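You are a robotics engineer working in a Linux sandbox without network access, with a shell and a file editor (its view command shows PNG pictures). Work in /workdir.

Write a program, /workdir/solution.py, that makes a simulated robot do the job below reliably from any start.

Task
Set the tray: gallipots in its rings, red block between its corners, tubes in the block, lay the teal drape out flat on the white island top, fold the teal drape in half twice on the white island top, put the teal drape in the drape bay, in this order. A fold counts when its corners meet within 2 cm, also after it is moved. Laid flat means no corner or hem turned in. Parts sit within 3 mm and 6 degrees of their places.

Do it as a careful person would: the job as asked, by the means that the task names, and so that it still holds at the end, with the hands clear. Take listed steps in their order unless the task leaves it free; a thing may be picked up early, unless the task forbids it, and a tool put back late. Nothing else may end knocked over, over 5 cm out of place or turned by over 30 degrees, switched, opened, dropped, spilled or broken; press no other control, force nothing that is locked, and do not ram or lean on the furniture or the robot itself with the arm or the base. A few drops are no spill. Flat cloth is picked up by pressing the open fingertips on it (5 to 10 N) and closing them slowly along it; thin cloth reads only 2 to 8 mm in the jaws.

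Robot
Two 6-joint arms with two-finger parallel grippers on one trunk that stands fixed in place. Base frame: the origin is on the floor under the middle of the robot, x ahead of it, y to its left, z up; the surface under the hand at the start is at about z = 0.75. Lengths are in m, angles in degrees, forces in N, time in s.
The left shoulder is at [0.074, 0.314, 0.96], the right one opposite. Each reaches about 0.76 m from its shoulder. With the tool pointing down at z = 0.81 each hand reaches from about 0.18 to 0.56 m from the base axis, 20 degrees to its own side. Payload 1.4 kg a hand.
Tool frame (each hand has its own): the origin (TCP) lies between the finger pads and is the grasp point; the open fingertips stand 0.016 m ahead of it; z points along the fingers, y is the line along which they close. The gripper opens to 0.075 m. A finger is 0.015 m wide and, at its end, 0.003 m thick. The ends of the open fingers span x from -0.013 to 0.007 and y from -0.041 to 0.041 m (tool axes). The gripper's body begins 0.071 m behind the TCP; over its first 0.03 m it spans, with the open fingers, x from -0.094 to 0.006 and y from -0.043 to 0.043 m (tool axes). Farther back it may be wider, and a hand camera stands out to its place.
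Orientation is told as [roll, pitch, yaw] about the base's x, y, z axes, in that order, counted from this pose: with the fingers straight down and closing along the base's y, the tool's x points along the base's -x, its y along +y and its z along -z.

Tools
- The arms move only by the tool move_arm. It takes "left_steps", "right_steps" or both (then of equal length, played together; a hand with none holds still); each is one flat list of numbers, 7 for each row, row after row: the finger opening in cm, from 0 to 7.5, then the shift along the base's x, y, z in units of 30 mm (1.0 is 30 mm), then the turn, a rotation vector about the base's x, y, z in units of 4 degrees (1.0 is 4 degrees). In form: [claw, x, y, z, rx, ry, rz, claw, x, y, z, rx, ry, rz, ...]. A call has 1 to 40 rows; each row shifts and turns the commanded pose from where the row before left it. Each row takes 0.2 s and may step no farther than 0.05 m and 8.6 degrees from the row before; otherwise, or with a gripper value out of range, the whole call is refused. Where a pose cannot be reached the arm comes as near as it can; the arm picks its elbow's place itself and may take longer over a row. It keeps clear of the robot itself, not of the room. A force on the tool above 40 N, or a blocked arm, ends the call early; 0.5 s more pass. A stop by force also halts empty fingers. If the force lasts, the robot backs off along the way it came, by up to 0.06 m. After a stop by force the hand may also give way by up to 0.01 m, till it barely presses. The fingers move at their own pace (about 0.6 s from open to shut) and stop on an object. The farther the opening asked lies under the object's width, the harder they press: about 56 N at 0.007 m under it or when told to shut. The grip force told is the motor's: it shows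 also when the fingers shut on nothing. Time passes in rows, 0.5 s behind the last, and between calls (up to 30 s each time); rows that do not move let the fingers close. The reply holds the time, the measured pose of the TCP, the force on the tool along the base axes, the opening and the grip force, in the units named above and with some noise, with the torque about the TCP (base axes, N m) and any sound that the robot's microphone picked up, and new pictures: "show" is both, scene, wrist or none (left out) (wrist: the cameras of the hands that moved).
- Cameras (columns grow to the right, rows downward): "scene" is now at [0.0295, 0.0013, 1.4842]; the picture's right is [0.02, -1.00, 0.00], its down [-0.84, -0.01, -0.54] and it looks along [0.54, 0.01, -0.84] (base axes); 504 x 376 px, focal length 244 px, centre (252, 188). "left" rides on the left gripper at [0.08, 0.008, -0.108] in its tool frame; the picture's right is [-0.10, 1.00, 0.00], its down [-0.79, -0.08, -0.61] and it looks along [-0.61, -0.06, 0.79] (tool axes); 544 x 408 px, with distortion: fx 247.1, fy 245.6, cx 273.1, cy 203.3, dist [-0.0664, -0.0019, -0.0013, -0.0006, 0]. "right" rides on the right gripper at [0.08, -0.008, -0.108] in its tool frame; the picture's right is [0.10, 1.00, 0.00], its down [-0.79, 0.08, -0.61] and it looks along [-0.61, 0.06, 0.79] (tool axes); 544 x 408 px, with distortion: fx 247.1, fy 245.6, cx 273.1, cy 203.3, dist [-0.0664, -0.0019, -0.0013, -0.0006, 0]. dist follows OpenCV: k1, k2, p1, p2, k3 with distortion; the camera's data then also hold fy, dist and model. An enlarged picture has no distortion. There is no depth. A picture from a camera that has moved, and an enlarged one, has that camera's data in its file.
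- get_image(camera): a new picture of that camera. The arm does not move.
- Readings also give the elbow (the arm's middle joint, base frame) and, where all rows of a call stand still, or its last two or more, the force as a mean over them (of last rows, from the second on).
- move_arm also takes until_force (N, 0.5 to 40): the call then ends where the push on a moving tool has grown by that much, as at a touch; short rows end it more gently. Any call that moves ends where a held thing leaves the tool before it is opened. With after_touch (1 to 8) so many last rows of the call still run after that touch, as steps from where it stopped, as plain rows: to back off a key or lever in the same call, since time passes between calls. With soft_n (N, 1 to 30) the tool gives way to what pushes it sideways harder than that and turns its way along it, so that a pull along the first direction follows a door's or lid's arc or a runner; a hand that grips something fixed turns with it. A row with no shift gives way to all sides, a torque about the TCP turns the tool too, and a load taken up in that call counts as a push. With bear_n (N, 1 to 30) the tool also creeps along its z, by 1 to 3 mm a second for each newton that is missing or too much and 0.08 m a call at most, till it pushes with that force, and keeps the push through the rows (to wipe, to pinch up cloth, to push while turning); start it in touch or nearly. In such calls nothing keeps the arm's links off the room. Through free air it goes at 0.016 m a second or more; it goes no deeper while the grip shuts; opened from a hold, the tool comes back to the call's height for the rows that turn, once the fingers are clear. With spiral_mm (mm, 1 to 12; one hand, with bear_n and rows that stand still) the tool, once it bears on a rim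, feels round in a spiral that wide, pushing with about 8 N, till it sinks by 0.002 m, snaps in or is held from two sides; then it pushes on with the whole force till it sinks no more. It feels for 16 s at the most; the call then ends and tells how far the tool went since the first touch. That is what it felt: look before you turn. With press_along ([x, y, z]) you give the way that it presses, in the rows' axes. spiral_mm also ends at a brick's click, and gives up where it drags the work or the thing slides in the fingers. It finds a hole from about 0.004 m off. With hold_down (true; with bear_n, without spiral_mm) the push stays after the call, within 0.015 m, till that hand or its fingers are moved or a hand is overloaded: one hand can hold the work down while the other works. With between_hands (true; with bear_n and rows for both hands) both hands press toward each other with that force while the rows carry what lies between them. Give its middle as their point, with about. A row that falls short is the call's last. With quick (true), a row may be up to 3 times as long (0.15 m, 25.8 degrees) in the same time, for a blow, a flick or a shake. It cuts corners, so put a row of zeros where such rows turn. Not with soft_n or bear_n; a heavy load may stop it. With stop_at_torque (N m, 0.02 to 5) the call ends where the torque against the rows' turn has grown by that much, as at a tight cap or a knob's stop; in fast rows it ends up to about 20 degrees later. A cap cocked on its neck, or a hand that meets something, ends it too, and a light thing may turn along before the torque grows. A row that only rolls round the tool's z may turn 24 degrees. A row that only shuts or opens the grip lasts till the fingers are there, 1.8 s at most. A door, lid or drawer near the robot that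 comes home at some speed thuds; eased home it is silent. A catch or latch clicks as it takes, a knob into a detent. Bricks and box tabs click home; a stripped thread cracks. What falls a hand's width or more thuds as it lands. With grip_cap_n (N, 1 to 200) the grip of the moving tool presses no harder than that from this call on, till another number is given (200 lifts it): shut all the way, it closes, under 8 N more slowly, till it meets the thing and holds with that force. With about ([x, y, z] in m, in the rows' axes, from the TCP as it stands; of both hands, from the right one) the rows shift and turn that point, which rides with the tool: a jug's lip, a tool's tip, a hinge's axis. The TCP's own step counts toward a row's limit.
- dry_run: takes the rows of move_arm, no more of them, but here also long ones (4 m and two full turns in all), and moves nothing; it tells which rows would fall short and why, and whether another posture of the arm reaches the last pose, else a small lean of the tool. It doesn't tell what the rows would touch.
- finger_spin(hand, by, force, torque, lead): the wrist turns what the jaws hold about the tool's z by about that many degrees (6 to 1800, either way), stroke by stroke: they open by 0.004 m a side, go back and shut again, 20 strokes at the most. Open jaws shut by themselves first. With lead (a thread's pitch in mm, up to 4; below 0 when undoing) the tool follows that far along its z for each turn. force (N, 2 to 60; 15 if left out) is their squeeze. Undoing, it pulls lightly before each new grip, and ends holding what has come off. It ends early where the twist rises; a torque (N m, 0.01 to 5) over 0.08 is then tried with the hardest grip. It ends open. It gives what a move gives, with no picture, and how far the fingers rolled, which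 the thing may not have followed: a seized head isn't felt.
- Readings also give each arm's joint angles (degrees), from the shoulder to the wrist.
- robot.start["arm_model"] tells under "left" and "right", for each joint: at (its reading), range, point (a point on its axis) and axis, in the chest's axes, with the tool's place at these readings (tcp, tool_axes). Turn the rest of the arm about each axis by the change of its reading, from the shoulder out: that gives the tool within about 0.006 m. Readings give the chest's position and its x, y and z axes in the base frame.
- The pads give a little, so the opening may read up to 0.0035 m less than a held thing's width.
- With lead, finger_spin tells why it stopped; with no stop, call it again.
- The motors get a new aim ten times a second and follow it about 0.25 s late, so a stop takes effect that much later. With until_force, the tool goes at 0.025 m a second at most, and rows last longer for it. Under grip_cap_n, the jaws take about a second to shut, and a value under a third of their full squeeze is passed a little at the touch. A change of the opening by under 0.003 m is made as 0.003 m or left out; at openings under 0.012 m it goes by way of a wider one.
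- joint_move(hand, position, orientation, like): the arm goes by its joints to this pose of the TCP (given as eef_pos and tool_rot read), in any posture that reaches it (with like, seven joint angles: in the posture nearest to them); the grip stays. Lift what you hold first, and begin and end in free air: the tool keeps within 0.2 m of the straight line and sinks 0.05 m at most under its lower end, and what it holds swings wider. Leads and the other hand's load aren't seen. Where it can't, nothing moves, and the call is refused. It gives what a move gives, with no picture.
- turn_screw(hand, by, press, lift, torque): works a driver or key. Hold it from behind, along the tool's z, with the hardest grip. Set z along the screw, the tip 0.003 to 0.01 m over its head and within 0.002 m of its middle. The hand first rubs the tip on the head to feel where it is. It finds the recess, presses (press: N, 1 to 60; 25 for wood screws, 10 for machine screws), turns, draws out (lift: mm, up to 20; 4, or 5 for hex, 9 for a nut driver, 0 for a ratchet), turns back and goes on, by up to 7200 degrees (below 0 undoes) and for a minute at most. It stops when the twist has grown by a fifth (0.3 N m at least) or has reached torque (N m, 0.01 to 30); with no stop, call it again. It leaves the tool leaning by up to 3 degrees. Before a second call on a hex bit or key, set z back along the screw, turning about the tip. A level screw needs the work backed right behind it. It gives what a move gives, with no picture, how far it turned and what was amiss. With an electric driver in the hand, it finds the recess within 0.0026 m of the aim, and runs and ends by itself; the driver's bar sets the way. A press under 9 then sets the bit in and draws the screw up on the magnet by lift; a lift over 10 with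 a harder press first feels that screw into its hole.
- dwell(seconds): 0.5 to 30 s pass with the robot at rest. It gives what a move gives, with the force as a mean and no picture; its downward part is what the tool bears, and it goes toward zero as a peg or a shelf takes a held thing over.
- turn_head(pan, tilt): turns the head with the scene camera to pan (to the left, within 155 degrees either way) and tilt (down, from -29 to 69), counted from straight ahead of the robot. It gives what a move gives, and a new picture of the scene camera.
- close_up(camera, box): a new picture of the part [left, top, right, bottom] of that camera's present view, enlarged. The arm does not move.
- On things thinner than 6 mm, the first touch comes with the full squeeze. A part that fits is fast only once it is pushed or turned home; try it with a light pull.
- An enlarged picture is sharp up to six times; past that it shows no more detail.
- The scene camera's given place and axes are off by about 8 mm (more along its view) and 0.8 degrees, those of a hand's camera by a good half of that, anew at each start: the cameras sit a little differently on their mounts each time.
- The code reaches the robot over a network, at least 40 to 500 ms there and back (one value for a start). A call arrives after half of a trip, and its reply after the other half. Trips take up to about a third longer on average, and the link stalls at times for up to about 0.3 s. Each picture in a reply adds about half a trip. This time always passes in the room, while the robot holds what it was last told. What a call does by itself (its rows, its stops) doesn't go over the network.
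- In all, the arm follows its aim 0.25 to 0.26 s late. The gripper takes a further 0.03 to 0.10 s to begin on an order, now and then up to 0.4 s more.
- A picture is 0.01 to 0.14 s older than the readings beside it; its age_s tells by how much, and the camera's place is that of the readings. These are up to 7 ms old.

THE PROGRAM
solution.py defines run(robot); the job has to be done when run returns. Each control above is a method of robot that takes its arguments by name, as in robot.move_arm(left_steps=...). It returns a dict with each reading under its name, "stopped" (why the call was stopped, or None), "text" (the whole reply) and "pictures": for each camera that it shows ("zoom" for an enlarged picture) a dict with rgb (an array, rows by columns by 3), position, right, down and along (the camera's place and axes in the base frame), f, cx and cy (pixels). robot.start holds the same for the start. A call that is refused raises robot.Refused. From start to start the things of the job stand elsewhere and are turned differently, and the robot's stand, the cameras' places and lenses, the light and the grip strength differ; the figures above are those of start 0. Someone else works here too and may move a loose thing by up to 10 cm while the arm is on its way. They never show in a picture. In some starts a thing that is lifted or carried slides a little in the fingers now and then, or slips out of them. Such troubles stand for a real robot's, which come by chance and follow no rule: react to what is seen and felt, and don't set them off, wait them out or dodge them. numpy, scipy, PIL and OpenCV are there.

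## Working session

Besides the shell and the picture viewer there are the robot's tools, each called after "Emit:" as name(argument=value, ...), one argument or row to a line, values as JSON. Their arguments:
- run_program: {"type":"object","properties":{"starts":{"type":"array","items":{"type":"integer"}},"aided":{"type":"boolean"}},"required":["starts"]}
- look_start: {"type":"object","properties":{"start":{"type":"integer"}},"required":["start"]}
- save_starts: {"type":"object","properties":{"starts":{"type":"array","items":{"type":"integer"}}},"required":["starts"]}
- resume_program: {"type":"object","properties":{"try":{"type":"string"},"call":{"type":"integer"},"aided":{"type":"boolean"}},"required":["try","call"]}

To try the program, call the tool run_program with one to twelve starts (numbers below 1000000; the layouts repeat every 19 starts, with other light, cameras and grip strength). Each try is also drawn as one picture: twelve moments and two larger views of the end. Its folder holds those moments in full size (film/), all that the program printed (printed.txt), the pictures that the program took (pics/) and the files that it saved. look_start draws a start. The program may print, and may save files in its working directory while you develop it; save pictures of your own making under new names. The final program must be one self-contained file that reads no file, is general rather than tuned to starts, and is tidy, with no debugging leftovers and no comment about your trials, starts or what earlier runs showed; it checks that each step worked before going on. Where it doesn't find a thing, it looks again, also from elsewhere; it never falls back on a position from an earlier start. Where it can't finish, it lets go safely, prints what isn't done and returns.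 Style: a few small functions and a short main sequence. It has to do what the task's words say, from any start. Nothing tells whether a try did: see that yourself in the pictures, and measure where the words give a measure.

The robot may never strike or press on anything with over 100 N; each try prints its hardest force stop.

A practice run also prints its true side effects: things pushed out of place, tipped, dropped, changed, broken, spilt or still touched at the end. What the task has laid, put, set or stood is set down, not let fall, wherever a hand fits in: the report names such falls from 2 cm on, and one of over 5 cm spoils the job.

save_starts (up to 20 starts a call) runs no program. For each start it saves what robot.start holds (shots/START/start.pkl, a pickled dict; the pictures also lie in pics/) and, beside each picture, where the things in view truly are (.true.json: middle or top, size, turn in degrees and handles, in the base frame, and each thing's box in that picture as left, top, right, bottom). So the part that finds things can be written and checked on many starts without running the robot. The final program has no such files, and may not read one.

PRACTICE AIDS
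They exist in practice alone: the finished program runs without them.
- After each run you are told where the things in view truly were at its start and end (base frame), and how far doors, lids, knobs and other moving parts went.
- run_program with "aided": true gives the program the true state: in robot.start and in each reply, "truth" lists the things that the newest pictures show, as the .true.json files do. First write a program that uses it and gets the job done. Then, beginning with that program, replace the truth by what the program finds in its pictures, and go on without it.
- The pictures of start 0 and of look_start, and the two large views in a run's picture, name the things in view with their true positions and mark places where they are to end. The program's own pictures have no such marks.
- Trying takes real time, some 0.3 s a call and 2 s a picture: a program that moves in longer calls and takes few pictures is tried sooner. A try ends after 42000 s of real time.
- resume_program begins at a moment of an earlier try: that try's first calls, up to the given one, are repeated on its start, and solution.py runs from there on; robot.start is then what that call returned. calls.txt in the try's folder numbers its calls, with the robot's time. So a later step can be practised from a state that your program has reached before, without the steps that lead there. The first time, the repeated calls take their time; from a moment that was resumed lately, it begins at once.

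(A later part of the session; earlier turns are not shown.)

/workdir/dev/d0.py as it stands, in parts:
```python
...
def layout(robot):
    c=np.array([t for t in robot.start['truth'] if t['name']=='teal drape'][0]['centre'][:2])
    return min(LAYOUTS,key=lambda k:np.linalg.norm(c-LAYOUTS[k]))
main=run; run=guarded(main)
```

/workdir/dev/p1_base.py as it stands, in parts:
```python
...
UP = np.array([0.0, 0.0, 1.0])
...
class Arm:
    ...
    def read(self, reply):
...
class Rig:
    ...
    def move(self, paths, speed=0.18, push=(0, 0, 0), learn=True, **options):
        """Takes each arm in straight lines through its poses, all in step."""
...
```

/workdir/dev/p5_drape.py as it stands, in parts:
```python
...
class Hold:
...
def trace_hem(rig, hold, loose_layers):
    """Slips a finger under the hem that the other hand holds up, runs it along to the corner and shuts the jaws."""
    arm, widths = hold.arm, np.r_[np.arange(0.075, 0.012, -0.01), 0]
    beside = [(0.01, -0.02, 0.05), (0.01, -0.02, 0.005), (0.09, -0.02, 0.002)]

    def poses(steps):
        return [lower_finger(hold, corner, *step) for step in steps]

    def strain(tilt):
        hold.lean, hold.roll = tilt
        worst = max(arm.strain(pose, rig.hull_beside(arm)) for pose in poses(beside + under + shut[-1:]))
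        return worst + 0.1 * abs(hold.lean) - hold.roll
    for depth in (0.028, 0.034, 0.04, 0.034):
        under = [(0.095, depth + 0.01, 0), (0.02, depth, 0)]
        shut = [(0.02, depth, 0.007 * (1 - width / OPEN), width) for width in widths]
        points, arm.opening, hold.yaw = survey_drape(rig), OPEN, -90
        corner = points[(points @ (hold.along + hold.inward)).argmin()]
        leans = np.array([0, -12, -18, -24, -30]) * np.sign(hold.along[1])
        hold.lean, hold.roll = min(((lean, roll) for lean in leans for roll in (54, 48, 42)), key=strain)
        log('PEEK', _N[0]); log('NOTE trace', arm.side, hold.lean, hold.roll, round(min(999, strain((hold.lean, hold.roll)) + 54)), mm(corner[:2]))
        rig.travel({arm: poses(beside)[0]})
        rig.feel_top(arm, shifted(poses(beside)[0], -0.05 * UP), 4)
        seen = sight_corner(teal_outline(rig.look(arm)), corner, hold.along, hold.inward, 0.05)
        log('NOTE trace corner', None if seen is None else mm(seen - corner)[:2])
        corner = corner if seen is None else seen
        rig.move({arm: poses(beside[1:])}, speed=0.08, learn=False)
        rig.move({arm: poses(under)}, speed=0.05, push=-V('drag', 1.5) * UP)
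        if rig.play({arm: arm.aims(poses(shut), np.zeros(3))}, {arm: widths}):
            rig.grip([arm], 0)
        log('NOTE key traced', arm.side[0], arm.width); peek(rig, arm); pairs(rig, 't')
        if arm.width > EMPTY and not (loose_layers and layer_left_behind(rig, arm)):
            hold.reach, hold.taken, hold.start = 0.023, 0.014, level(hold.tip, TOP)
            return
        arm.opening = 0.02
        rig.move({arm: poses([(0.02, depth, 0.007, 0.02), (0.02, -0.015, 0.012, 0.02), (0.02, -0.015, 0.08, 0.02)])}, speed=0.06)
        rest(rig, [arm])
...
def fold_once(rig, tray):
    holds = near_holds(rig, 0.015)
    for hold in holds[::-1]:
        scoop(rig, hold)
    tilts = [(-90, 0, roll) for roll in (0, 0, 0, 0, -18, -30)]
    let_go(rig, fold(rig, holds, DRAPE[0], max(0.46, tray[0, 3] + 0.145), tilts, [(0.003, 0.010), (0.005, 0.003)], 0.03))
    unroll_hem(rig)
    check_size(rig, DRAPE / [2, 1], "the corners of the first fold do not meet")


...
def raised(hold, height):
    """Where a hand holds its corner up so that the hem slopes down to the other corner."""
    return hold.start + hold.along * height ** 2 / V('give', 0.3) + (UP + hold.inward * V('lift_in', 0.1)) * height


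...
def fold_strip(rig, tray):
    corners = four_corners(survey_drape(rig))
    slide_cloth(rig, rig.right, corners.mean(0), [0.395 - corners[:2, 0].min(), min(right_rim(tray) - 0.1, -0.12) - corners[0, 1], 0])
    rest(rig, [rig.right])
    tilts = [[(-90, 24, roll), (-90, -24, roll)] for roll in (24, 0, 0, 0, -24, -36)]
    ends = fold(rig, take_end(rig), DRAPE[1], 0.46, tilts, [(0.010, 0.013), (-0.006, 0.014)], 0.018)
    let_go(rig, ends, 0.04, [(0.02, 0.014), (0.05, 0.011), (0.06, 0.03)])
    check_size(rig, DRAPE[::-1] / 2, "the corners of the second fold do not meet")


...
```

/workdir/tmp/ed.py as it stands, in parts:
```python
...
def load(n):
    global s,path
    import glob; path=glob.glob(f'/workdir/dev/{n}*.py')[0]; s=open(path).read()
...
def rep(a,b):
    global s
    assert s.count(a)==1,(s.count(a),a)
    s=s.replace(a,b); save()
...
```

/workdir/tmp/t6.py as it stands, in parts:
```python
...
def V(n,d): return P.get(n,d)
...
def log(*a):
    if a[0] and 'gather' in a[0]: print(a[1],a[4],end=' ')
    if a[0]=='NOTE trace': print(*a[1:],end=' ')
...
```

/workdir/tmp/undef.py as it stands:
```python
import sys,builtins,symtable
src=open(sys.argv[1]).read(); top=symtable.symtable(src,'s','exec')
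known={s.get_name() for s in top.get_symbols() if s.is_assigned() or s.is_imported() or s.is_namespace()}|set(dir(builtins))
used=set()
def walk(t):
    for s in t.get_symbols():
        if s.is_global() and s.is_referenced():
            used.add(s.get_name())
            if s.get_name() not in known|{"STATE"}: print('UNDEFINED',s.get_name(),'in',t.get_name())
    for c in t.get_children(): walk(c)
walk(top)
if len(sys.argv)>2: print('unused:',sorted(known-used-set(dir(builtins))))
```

View /workdir/tmp/m.png

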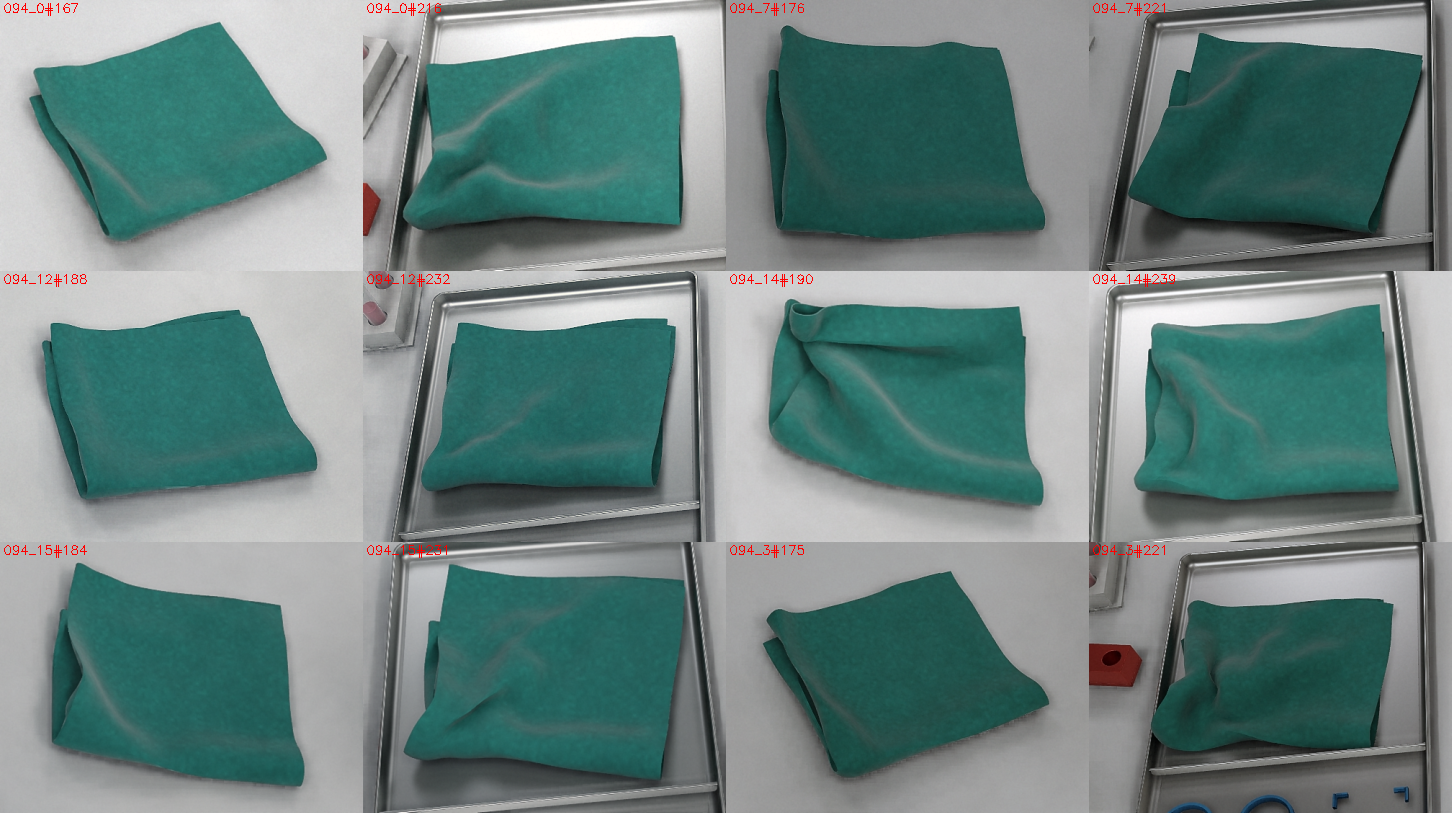

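```bash
cd /workdir && cat dev/p3_parts.py dev/p6_main.py; cat dev/e40.py; cat tmp/ed.py
```

```text
# ---------------------------------------------------------------- seeing the parts

def circle(radius, z, count=36):
    angles = np.linspace(0, 2 * np.pi, count, endpoint=False)
    return np.c_[radius * np.cos(angles), radius * np.sin(angles), np.full(count, z)]


def darkness(view):
    return -np.log(np.max(colours(view), axis=0) + 30) / 2


def redness(view):
    red, green, _ = colours(view)
    return (red - green) / (red + green + 20)


def pinkness(view):
    tint = redness(view)
    return 3.5 * cv2.GaussianBlur(np.maximum(tint, 0) * ~grown(tint > 0.33, max(2, round(0.0012 * view.lens[0, 0] / 0.17))), (0, 0), 0.8)


class Part:
    """A kind of part. Its frame is in the middle of its foot; `shape` spans what stands out in `tint`."""

    def __init__(self, name, size, shape, tint, grip_at, sunk, foot=TOP):
        self.name, self.size, self.shape, self.tint = name, np.array(size), np.vstack(shape), tint
        self.grip_at, self.sunk, self.foot = grip_at, sunk, foot

    def balls(self, pose):
        """Balls that cover the part."""
        spare = np.maximum(self.size - self.size[0], 0.008) / 2
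        middles = [[0, y, self.size[2] / 2 + z] for y in spare[1] * np.linspace(-1, 1, 3)
                   for z in spare[2] * np.linspace(-1, 1, 4)]
        return np.c_[placed(pose, middles), np.full(len(middles), self.size[0] / 2)]


GALLIPOT = Part("gallipot", [0.042, 0.042, 0.03], circle(0.0201, 0.03), darkness, 0.027, MARK_HEIGHT)
BLOCK = Part("red block", [0.032, 0.06, 0.028],
             [[x, y, z] for x in (-0.0159, 0.0159) for y in (-0.0298, 0.0298) for z in (0, 0.028)], redness, 0.026, MARK_HEIGHT)
TUBE = Part("tube", [0.018, 0.018, 0.08], [circle(0.0068, 0.019), circle(0.0068, 0.0385)], pinkness, 0.072, 0.023, FLOOR)
HOLE = Part("hole", [0.018, 0.018, 0], circle(0.009, 0), darkness, 0, 0)
HOLES = np.array([[0, -0.016, 0.005], [0, 0.016, 0.005]])


def hull_sides(pixels):
    """The corners of the convex hull of some pixels, with each side's run and outward normal."""
    corners = pixels[cv2.convexHull(pixels.astype(np.float32), returnPoints=False)[:, 0]]
    runs = np.roll(corners, -1, axis=0) - corners
    return corners, runs, unit(runs[:, ::-1] * [1, -1] + 1e-9)


def edges_round(view, tint, pixels, reach, skip):
    """The clearest edges, so many pixels in or out from a hull, that lie against something light.

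    Sides between two corners that are marked in `skip` are left out.
    """
    corners, runs, normals = hull_sides(pixels)
    skip = np.isin(corners[:, 0], pixels[skip, 0])
    ends = np.r_[0, np.cumsum(np.linalg.norm(runs, axis=1) * ~(skip & np.roll(skip, -1)))]
    places = np.interp(np.linspace(0, ends[-1], 120, endpoint=False), ends, np.arange(len(ends)))
    side, steps = places.astype(int), np.arange(-reach - 2, reach + 2.1, 0.5)
    lines = (corners[side] + runs[side] * (places % 1)[:, None])[:, None] + normals[side][:, None] * steps[:, None]
    profile = sample(tint, lines)
    fall = profile[:, :-6] - profile[:, 6:]
    best, top = fall.argmax(1), fall.max(1)
    weight = np.maximum(fall - 0.6 * top[:, None], 0) * (np.abs(np.arange(fall.shape[1]) - best[:, None]) < 5)
    edges = np.einsum("ij,ijk->ik", weight, lines[:, 3:-3]) / (weight.sum(1, keepdims=True) + 1e-9)
    beyond = sample(view.rgb[..., 0], (edges + 2 * normals[side])[None])[0]
    return edges[(top > 0.07) & (best % (fall.shape[1] - 1) > 0) & (beyond > 50) & view.shows(edges)]


def fit_part(views, part, pose, doubts, footless=False):
    """The part's pose near a guess that is doubtful by so much along and about its axes; or None."""
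    shape, doubts, change = part.shape, np.array(doubts), np.zeros(6)
    skip = footless & (shape[:, 2] < shape[:, 2].max())
    tints = {view: part.tint(view) for view in views}
    pixel = {view: np.linalg.norm(placed(pose, shape.mean(0)) - view.origin) / view.lens[0, 0] for view in views}

    def moved(change):
        return pose @ frame(UP * part.grip_at + change[:3], turn(change[3:])) @ frame(-UP * part.grip_at)

    def misses(view, change):
        corners, _, normals = hull_sides(view.project(placed(moved(change), shape)))
        return (edges[view] @ normals.T - (corners * normals).sum(1)).max(1) * pixel[view]

    def costs(change):
        return np.concatenate([scale * np.arctan(misses(view, change) / scale) / (pixel[view] + 0.0005)
                               for view in views] + [change / doubts])
    for reach in (0.008, 0.004, 0.002, 0.0012):
        edges = {view: edges_round(view, tints[view], view.project(placed(moved(change), shape)), reach / pixel[view], skip)
                 for view in views}
        if min(map(len, edges.values())) < 30:
            return None
        scale = max(reach / 3, *pixel.values())
        change = least_squares(costs, change, x_scale=doubts, max_nfev=15).x
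    spare = [np.sum(np.abs(misses(view, change)) < max(0.0004, pixel[view])) - 40 - 15000 * pixel[view] for view in views]
    log(quality(spare))
    return moved(change) if min(spare) > 0 else None


def rim_guesses(view, low, high):
    """Where round things that are dark inside show, between two corners of a level patch."""
    grid = grid_of(*map(np.arange, low[:2], high[:2], [0.0015] * 2), TOP + GALLIPOT.size[2])
    dark, votes = view.sample(darkness(view), grid), 0
    for way in circle(1 / 0.0015, 0, 24)[:, :2]:
        inner, outer = (np.roll(dark, -np.round(way * radius).astype(int), (0, 1)) for radius in (0.016, 0.025))
        votes = votes + np.clip((inner - outer) / 0.15, -0.5, 1) / 24
    votes = cv2.GaussianBlur(votes, (0, 0), 1.5)
    peaks = (votes >= cv2.dilate(votes, np.ones((15, 15)))) & (votes > 0.5) & view.shows(view.project(grid))
    return [frame(level(point, TOP)) for point in grid[peaks]]


def patch_guesses(view, part):
    """Where patches of the part's tint and of about its size show."""
    for blob in blobs(part.tint(view) > 0.25, 12):
        points = view.on_level(pixels_of(blob), part.foot + part.shape[:, 2].mean())
        middle, sides, angle = cv2.minAreaRect(flat_points(points))
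        if 0.5 < min(sides) / np.ptp(part.shape[:, 0]) < 2.5:
            yaw = wrapped(angle + 90 * (sides[0] > sides[1]), 180) if part is BLOCK else 0
            yield frame(level(middle, part.foot), turn(UP * np.radians(yaw)))


def find_parts(view, part, low, high, height_doubt=0.0003, known=()):
    """The poses of all parts of a kind that stand between two corners of a level patch."""
    guesses = rim_guesses(view, low - 0.03, high + 0.03) if part is GALLIPOT else patch_guesses(view, part)
    doubts = [0.01, 0.01, height_doubt, 1e-3, 1e-3, 0.3 if part is BLOCK else 1e-3]
    poses = (fit_part([view], part, guess, doubts) for guess in (*known, *guesses)
             if np.all((low[:2] < guess[:2, 3]) & (guess[:2, 3] < high[:2])))
    return [pose for pose in poses if pose is not None]


def around(point, radius):
    return point + radius * np.vstack([np.eye(3), -np.eye(3)])


def apart(a, b):
    return np.linalg.norm((a - b)[..., :2], axis=-1)


def nearest(poses, point):
    return min(poses, key=lambda pose: apart(pose[:3, 3], point), default=None)


def upright(point, yaw):
    return frame(point, turn(UP * np.radians(yaw)))


def survey_parts(rig, tray):
    """The poses of the parts on and beside the tray, kind by kind, as the head sees them."""
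    low, high = tray[:3, 3] - [0.13, 0.15, 0], tray[:3, 3] + [0.48, 0.3, 0]
    view = rig.zoom([low, high, level([low[0], high[1]], TOP + 0.06), level([high[0], low[1]], TOP)])
    return {part: find_parts(view, part, low, high) for part in (GALLIPOT, BLOCK, TUBE)}


def sight_hole(view, tray, hole):
    """The tray's frame, shifted across the line of sight so that this hole lies where it shows."""
    for part, place, doubt in ((BLOCK, CORNERS, 0.004), (HOLE, hole + UP * TUBE.sunk, 0.0007)):
        seen = fit_part([view], part, tray @ frame(place), [doubt] * 3 + [0.001, 0.001, 0.02], True)
        if seen is not None:
            sight = unit(seen[:3, 3] - view.origin)
            tray = shifted(tray, np.cross(sight, np.cross(seen[:3, 3] - placed(tray, place), sight)))
    return tray


# ---------------------------------------------------------------- setting the parts

PLACES = [(GALLIPOT, RINGS[1]), (GALLIPOT, RINGS[0]), (BLOCK, CORNERS), (TUBE, CORNERS + HOLES[0]), (TUBE, CORNERS + HOLES[1])]
FINGER = [[-0.002, 0.012], [-0.008, 0], [0.003, 0], [-0.02, -0.02], [-0.006, -0.02], [0.008, -0.02],
          [-0.038, -0.045], [-0.02, -0.045], [0, -0.045], [0.018, -0.045]]


def rim_balls(tray):
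    rim = np.vstack([np.linspace(a, b, 24) for a, b in zip(TRAY_RIM, np.roll(TRAY_RIM, 1, axis=0))])
    return np.c_[placed(tray, rim) - UP * 0.006, np.full(len(rim), 0.01)]


def finger_balls(hand, opening):
    points = [[x, side * (opening / 2 + 0.001), z] for x, z in FINGER for side in (-1, 1)]
    return np.c_[placed(hand, points), np.full(len(points), 0.005)]


def backed(hand, distance):
    return shifted(hand, unit(UP - hand[:3, 2]) * distance)


def easiest(arm, options):
    """The first of some lists of poses that the arm takes at ease, else the least awkward one."""
    best = (np.inf, None)
    for poses in options:
        strain = max(arm.strain(pose) for pose in poses)
        if strain == 0:
            return poses
        best = min(best, (strain, poses), key=lambda found: found[0])
    if best[1] is None:
        raise Failed(f"a place is out of the {arm.side} arm's reach")
    return best[1]


def choose_part(rig, tray, step):
    """Where the part for this step stands; all else on the table becomes an obstacle."""
    part, place = PLACES[step]
    for _ in head_views(rig):
        found = survey_parts(rig, tray)
        log('NOTE survey', [len(x) for x in found.values()])
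        done = [kind.balls(tray @ frame(spot)) for kind, spot in PLACES[:step]]
        loose = [pose for pose in found[part]
                 if all(kind is not part or apart(pose[:3, 3], placed(tray, spot)) > 0.02 for kind, spot in PLACES[:step])]
        chosen = nearest(loose, placed(tray, place))
        if chosen is not None:
            others = [kind.balls(pose) for kind in found for pose in found[kind] if apart(pose[:3, 3], chosen[:3, 3]) > 0.02]
            rig.left.obstacles = np.vstack([rim_balls(tray), *done, *others])
            return chosen
    raise Failed(f"no {part.name} was found standing free")


def choose_grasp(arm, part, pose):
    """The handiest pose of the hand round a part that leaves the fingers room."""
    point = placed(pose, UP * part.grip_at)
    yaws = arm.bearing(point) + np.array([0, -25, 25, -50, 50, -75, 75])
    if part is BLOCK:
        yaws = [wrapped(heading(pose[:3, 0]), 180)]
    hands = (hand_pose(point, yaw, lean) for yaw in yaws for lean in range(0, 51, 5))
    return easiest(arm, ([hand, shifted(hand, UP * 0.04), backed(hand, 0.09)] for hand in hands
                         if ball_gap(finger_balls(hand, arm.opening), arm.obstacles) > -0.005 * (part is BLOCK)))[0]


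def check_held(arm, part):
    if abs(arm.width - part.size[1]) > 0.005:
        raise Slipped(f"the {part.name} is not in the fingers")


def take(rig, arm, part, pose):
    """Closes in on a part, looking at it again and again, and lifts it; returns its pose in the hand."""
    arm.opening = min(OPEN, part.size[1] + 0.02)
    hand = choose_grasp(arm, part, pose)
    rig.travel({arm: backed(hand, 0.09)})
    for back in (0.035, 0, None):
        view = rig.zoom(around(placed(pose, part.shape.mean(0)), 0.05), arm)
        doubt = 0.03 if back else 0.012
        seen = nearest(find_parts(view, part, pose[:3, 3] - doubt, pose[:3, 3] + doubt, 0.01, [pose] * (not back)), pose[:3, 3])
        log('NOTE see', part.name, view.n, QUALITY, None if seen is None else (seen[:3, 3] * 1000).round(1))
        if seen is None:
            raise Slipped(f"the {part.name} is not where it was seen")
        twist = wrapped(heading(seen[:3, 1]) - heading(hand[:3, 1]), 180) if part is BLOCK else 0
        hand = frame(placed(seen, UP * part.grip_at), turn(UP * np.radians(twist)) @ hand[:3, :3])
        pose = upright(seen[:3, 3], heading(hand[:3, 1]) - 90)
        if back is not None:
            if rig.move({arm: [backed(hand, back)]}, speed=0.06):
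                raise Slipped(f"the hand met something on its way to the {part.name}")
            rig.settle({arm: backed(hand, back)}, 0.002, 2)
    held = np.linalg.inv(arm.pose) @ pose
    held[1, 3] = 0
    rig.grip([arm], 0, grip_cap_n=20)
    log('NOTE width', arm.width, 'lean', np.degrees(np.arccos(-hand[2, 2])).round(), 'J3', np.degrees(arm.angles[2]).round())
    check_held(arm, part)
    rig.move({arm: [shifted(hand, UP * 0.042)]}, speed=0.05)
    check_held(arm, part)
    return held


def bring(rig, arm, part, held, tray, place):
    """Carries the part over its place, no higher than need be; returns how it is to be turned on the tray."""
    spins = {GALLIPOT: (0, -25, -50, -90), BLOCK: (0, 180), TUBE: (-50, -70, -90)}[part]
    hand = np.linalg.inv(held)
    end, = easiest(arm, ([tray @ upright(place, spin) @ hand] for spin in spins))
    start = arm.pose
    for height in TOP + np.array([0.046, 0.07, 0.1]):
        way = np.linspace(level((start @ held)[:3, 3], height), level(placed(tray, place), height), 40)
        below = apart(way[:, None], arm.obstacles[:, :3]).min(0) < part.size[1] / 2 + arm.obstacles[:, 3] + 0.008
        if np.max(arm.obstacles[below, 2:].sum(1), initial=0) < height - 0.004:
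            break
    over = shifted(end, UP * max(height - (end @ held)[2, 3], part.sunk + 0.03))
    rig.move({arm: [backed(start, height - (start @ held)[2, 3]), over]}, speed=0.12)
    check_held(arm, part)
    return heading((np.linalg.inv(tray) @ end @ held)[:3, 0])


def watch(rig, part, pose, tray, goal, doubts, footless):
    """The poses of a part, or None, and of the tray, as the left hand sees them; both hands look at a tube."""
    points, views = np.vstack([around(placed(at, UP * 0.02), 0.055) for at in (pose, tray @ goal)]), []
    for arm in rig.arms if part is TUBE else [rig.left]:
        view = rig.zoom(points, arm)
        if part is TUBE:
            seen = sight_hole(view, tray, goal[:3, 3])
        else:
            whole = rig.look(arm)
            marks = sight_marks(whole, tray, 0.01)
            seen = whole.pose @ np.linalg.inv(marks[0]) if marks else tray
        log('NOTE place', view.n, (gap(tray @ goal, seen @ goal) * 1000).round(1)[:3])
        tray = seen if arm is rig.left else tray
        view.pose = tray @ np.linalg.inv(seen) @ view.pose
        views.append(view)
    seen = fit_part(views, part, pose, doubts, footless)
    if seen is None and part is TUBE:
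        seen = fit_part(views[1:], part, pose, doubts, footless)
    log('NOTE part', QUALITY, None if seen is None else (gap(pose, seen) * ([1000] * 3 + [57.3] * 3)).round(1))
    log(check(part, tray, pose if seen is None else seen))
    return seen, tray


def levers_of(arm, point):
    """How a point that rides with the hand moves as base, shoulder and elbow turn."""
    joints, axes, _ = arm.chain(arm.angles + arm.offsets)
    return np.cross(axes, point - joints)[:3].T


def line_up(rig, arm, foot, mouth, play):
    """Sets base and elbow so that the shoulder alone takes a point in the hand to a mouth just below it.

    Slow joints go in jerks, so this is done by trial; returns the number of trials.
    """
    way = np.sign(arm.way[:3])
    for count in range(80):
        point = placed(arm.pose, foot)
        levers, above = levers_of(arm, point), point[2] - mouth[2]
        short = np.linalg.solve(levers, mouth - point)
        aside = np.linalg.norm(levers - np.outer(levers[:, 1], levers[2] / levers[2, 1]), axis=0)
        step = np.clip(short * 0.7, -0.006, 0.006) * (np.abs(short) * aside > play)
        step[1] = (np.sign(0.011 - above) + np.sign(0.002 - above)) * 0.0006 / levers[2, 1]
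        log('creep', (1000 * (point - mouth)).round(1), (short * aside * 1000).round(1), np.degrees(arm.aim - arm.angles).round(2))
        if not (step.any() or way.any()) or arm.width < 0.005:
            break
        rig.play({arm: [arm.aim + np.r_[step + (np.sign(step) - way) * FRICTION[:3] / 2, 0, 0, 0]]})
        way, arm.way = np.sign(step), np.zeros(6)
    log('NOTE creep', count, (1000 * (point - mouth)).round(1))
    return count


def sink(rig, arm, foot, ends):
    """Takes a point in the hand through these places with the wrist at rest; returns how far it fell short."""
    point, aim, aims = placed(arm.pose, foot), arm.aim, []
    levers = levers_of(arm, point)
    for run in np.diff([point, *ends], axis=0):
        count = 1 + int(np.linalg.norm(run) / 0.004)
        step = np.r_[np.linalg.solve(levers, run) / count, 0, 0, 0]
        way = np.sign(step) * (np.abs(step) > 0.002)
        aim, arm.way = aim + (way - arm.way) * FRICTION / 2, way
        aims += [aim + step * (index + 1) for index in range(count)]
        aim = aims[-1]
    rig.play({arm: aims})
    log('NOTE sink', (1000 * (placed(arm.pose, foot) - ends[-1])).round(1))
    return (placed(arm.pose, foot) - ends[-1])[2]


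def put(rig, arm, part, held, tray, goal):
    """Lowers the held part into its place, looking at both on the way; begins anew if it catches on the rim."""
    for _ in range(8):
        for looks in range(6):
            seen, tray = watch(rig, part, arm.pose @ held, tray, goal, [0.004, 0.002, 0.004, 0.02, 0.05, 0.02], part is TUBE)
            held = held if seen is None else np.linalg.inv(arm.pose) @ seen
            mouth, foot = placed(tray @ goal, UP * part.sunk), held[:3, 3]
            arc = levers_of(arm, mouth)[:, 1] / levers_of(arm, mouth)[2, 1]
            if not looks:
                over = upright(mouth + arc * 0.013, heading((tray @ goal)[:3, 0]))
                rig.move({arm: [over @ np.linalg.inv(held)]}, speed=0.05)
            trials = line_up(rig, arm, foot, mouth, 0.0004 + 0.0001 * looks if part is TUBE and looks else 0.001)
            check_held(arm, part)
            if looks and (not trials or part is not TUBE):
                break
        point, depth = placed(arm.pose, foot), min(part.sunk, 0.008)
        if sink(rig, arm, foot, [point - arc * (point[2] - mouth[2] + 0.0015), mouth - UP * depth]) < depth / 2:
            sink(rig, arm, foot, [mouth - UP * (part.sunk - 0.001)])
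            return tray
        rig.move({arm: [shifted(arm.pose, UP * 0.022)]}, speed=0.05, learn=False)
    raise Failed(f"the {part.name} does not go into its place")


def sits(rig, arm, part, tray, goal):
    """Lets go of the part, and tells whether it stands upright in its place."""
    rig.grip([arm], min(OPEN, part.size[1] + 0.012))
    rig.move({arm: [shifted(arm.pose, UP * 0.035)]}, speed=0.05, learn=False)
    pose, tray = watch(rig, part, tray @ goal, tray, goal, [0.004, 0.004, 0.0002, 0.1, 0.1, 0.1], True)
    if pose is None:
        return False
    off = gap(tray @ goal @ frame(UP * part.size[2] / 2), pose @ frame(UP * part.size[2] / 2))
    log('NOTE sits', (off * ([1000] * 3 + [57.3] * 3)).round(1))
    return np.linalg.norm(off[:3]) < 0.004 and np.linalg.norm(off[3:]) < (0.2 if part is TUBE else 0.1)


def withdraw(rig, arm):
    """Opens the fingers and takes the hand up and back to its resting place."""
    if arm.opening == 0:
        rig.grip([arm], min(OPEN, arm.width + 0.014))
    rig.move({arm: [backed(arm.pose, max(0, TOP + 0.125 - arm.point[2]))]}, speed=0.12)
    rig.travel({arm: rest_pose(arm)})


def set_part(rig, tray, step):
    part, place = PLACES[step]
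    arm = rig.left
    for _ in range(6):
        try:
            pose = choose_part(rig, tray, step)
            if part is TUBE:
                rig.travel({rig.right: hand_pose(placed(tray, place) + UP * 0.16 - toward(50) * 0.19, 50, 17)})
            held = take(rig, arm, part, pose)
            goal = upright(place, bring(rig, arm, part, held, tray, place))
            seated = sits(rig, arm, part, put(rig, arm, part, held, tray, goal), goal)
        except Slipped:
            log('NOTE key SLIPPED', sys.exc_info()[1])
            seated = False
        for hand in rig.arms if part is TUBE else [arm]:
            withdraw(rig, hand)
        if seated:
            return
    raise Failed(f"a {part.name} would not sit in its place")


def set_tray(rig, tray):
    for step in range(len(PLACES)):
        set_part(rig, tray, step)
        log(stage(rig, tray, f'part{step}'))
    for arm in rig.arms:
        arm.obstacles = np.vstack([rim_balls(tray), *(part.balls(tray @ frame(place)) for part, place in PLACES)]) + [0, 0, 0, 0.003]
    rig.grip([rig.left], OPEN, grip_cap_n=200)


# ---------------------------------------------------------------- the job

def give_up(rig):
    """Sets down whatever the hands hold, and takes them clear."""
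    holding = [arm for arm in rig.arms if arm.opening == 0 and arm.width > EMPTY]
    steps = [lambda: rig.move({arm: [shifted(arm.pose, UP * min(0, TOP + 0.03 - arm.point[2]))] for arm in holding}, speed=0.06),
             lambda: rig.grip(holding, OPEN)] * bool(holding)
    for step in steps + [lambda: withdraw(rig, rig.right), lambda: withdraw(rig, rig.left)]:
        try:
            step()
        except (Failed, rig.robot.Refused):
            for arm in rig.arms:
                arm.aim = arm.angles


JOB = [("set the tray", set_tray), ("lay the drape out flat", lay_flat), ("fold the drape in half", fold_once),
       ("fold it in half again", fold_again), ("put the drape in its bay", stow)]


def run(robot):
    rig, to_do = Rig(robot), list(JOB)
    try:
        tray = get_bearings(rig)
        while to_do:
            to_do[0][1](rig, tray)
            log(stage(rig, tray, to_do[0][1].__name__))
            del to_do[0]
    except (Failed, robot.Refused) as trouble:
        log(failed())
        give_up(rig)
        print(f"Stopped because {trouble}. Not done: {', '.join(name for name, _ in to_do)}.")
JOB[0]=('x',set_tubes); P['play']=0.04
@guarded
def run(robot):
    if layout(robot)%2: P.update(lift_in=0.25)
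    log('NOTE key V',len(P)); main(robot)
import re
def load(n):
    global s,path
    import glob; path=glob.glob(f'/workdir/dev/{n}*.py')[0]; s=open(path).read()
def save(): open(path,'w').write(s)
def rep(a,b):
    global s
    assert s.count(a)==1,(s.count(a),a)
    s=s.replace(a,b); save()
def cut(name,new=''):
    global s
    m=re.search(rf'^def {name}\(.*?(?=^[^\s]|\Z)',s[:],re.S|re.M); s=s[:m.start()]+(new.strip('\n')+'\n\n\n' if new else '')+s[m.end():]; save()
```

```bash
cd /workdir && python3 - <<'E'
exec(open('tmp/ed.py').read())
load('p5')
rep("under = [(0.095, depth + 0.01, 0), (0.02, depth, 0)]","under = [(0.095, depth + 0.01, 0.002), (0.02, depth, 0)]")
rep("""        leans = np.array([0, -12, -18, -24, -30]) * np.sign(hold.along[1])
        hold.lean, hold.roll = min(((lean, roll) for lean in leans for roll in (54, 48, 42)), key=strain)
""","""        hold.lean, hold.roll = min(tilts, key=strain)
""")
rep("""(0.09, -0.02, 0.002)]

""","""(0.09, -0.02, 0.002)]
    tilts = [(lean * np.sign(hold.along[1]), roll) for lean in (0, -12, -18, -24, -30) for roll in (54, 48, 42, 36)]

""")
rep("""        rig.move({arm: poses(beside[1:])}, speed=0.08, learn=False)
        rig.move({arm: poses(under)}, speed=0.05, push=-V('drag', 1.5) * UP)
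""","""        if strain((hold.lean, hold.roll)) == np.inf:
            hold.lean, hold.roll = min(tilts, key=strain)
        rig.move({arm: poses(beside[1:] + under[:1])}, speed=0.07, learn=False)
        rig.move({arm: poses(under[1:])}, speed=0.05, push=-1.5 * UP)
""")
rep("[0.395 - corners","[0.405 - corners")
rep("[(0.010, 0.013), (-0.006, 0.014)]","[(0.004, 0.02), (-0.001, 0.014)]")
rep("[(0.02, 0.014), (0.05, 0.011), (0.06, 0.03)]","V('stroke', [(0.02, 0.02), (0.035, 0.035)])")
rep("[(0.003, 0.010), (0.005, 0.003)]","[(0.003, 0.010), (0.005, 0.001)]")
rep("V('lift_in', 0.1)","0.1")
E
cat f.sh b.sh; cat > dev/e41.py <<'E'
P['play']=0.04
@guarded
def run(robot):
    if layout(robot)%2: P.update(stroke=[(0.02,0.019),(0.05,0.019),(0.06,0.03)])
    log('NOTE key V',len(P)); main(robot)
E
./b.sh dev/d0.py dev/e41.py; python3 tmp/t6.py fold2 2>&1 | tail -20
```

```text
#!/bin/bash
# final build: parts without the development hooks
cd /workdir; python3 - <<'PY'
import re,glob
s=''.join(open(f).read() for f in sorted(glob.glob('dev/p[0-9]_*.py')))
s=re.sub(r'^ *log\(.*\n','',s,flags=re.M)
s=re.sub(r"\bV\('\w+', ([^()]*|\([^()]*\))\)",r'\1',s)
s=re.sub(r'\n{4,}','\n\n\n',s)
open('solution.py','w').write(s)
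PY
python3 -m py_compile solution.py && python3 tmp/undef.py solution.py x; wc solution.py
#!/bin/bash
# development build: parts + debug hooks + experiment
cd /workdir; cat dev/p[0-9]_*.py dev/dbg.py "$@" > solution.py; python3 -m py_compile solution.py && python3 tmp/undef.py solution.py && date
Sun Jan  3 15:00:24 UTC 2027

 036_start14 (0.428, 0.08)
l 36 right -18.0 54 2 [] left 30.0 48 9 []    fold2 ok 4.1s

 036_start5 (0.478, 0.13)
l 36    left stand 0.161 obstacle -0.002 carry<take_end<fold_strip<attempt
right -18.0 54 2 [] left 12.0 54 1 []    fold2 ok 4.2s

 036_start17 (0.428, 0.23)
l 42 right -18.0 54 2 [] left 12.0 54 1 []    fold2 ok 3.0s

 036_start5 (0.478, 0.23)
l 42 right -18.0 54 2 [] left 12.0 54 1 []    fold2 ok 2.9s
```

```bash
cd /workdir && python3 - <<'E'
s=open('f.sh').read()
s=s.replace("""([^()]*|\\([^()]*\\))\\)""","""((?:[^()]|\\([^()]*\\))*)\\)""")
open('f.sh','w').write(s)
E
./f.sh; grep -n "V(" solution.py; ./b.sh dev/d0.py dev/e41.py
```

```text
unused: ['run']
 1712 10282 82569 solution.py
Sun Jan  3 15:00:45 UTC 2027
```

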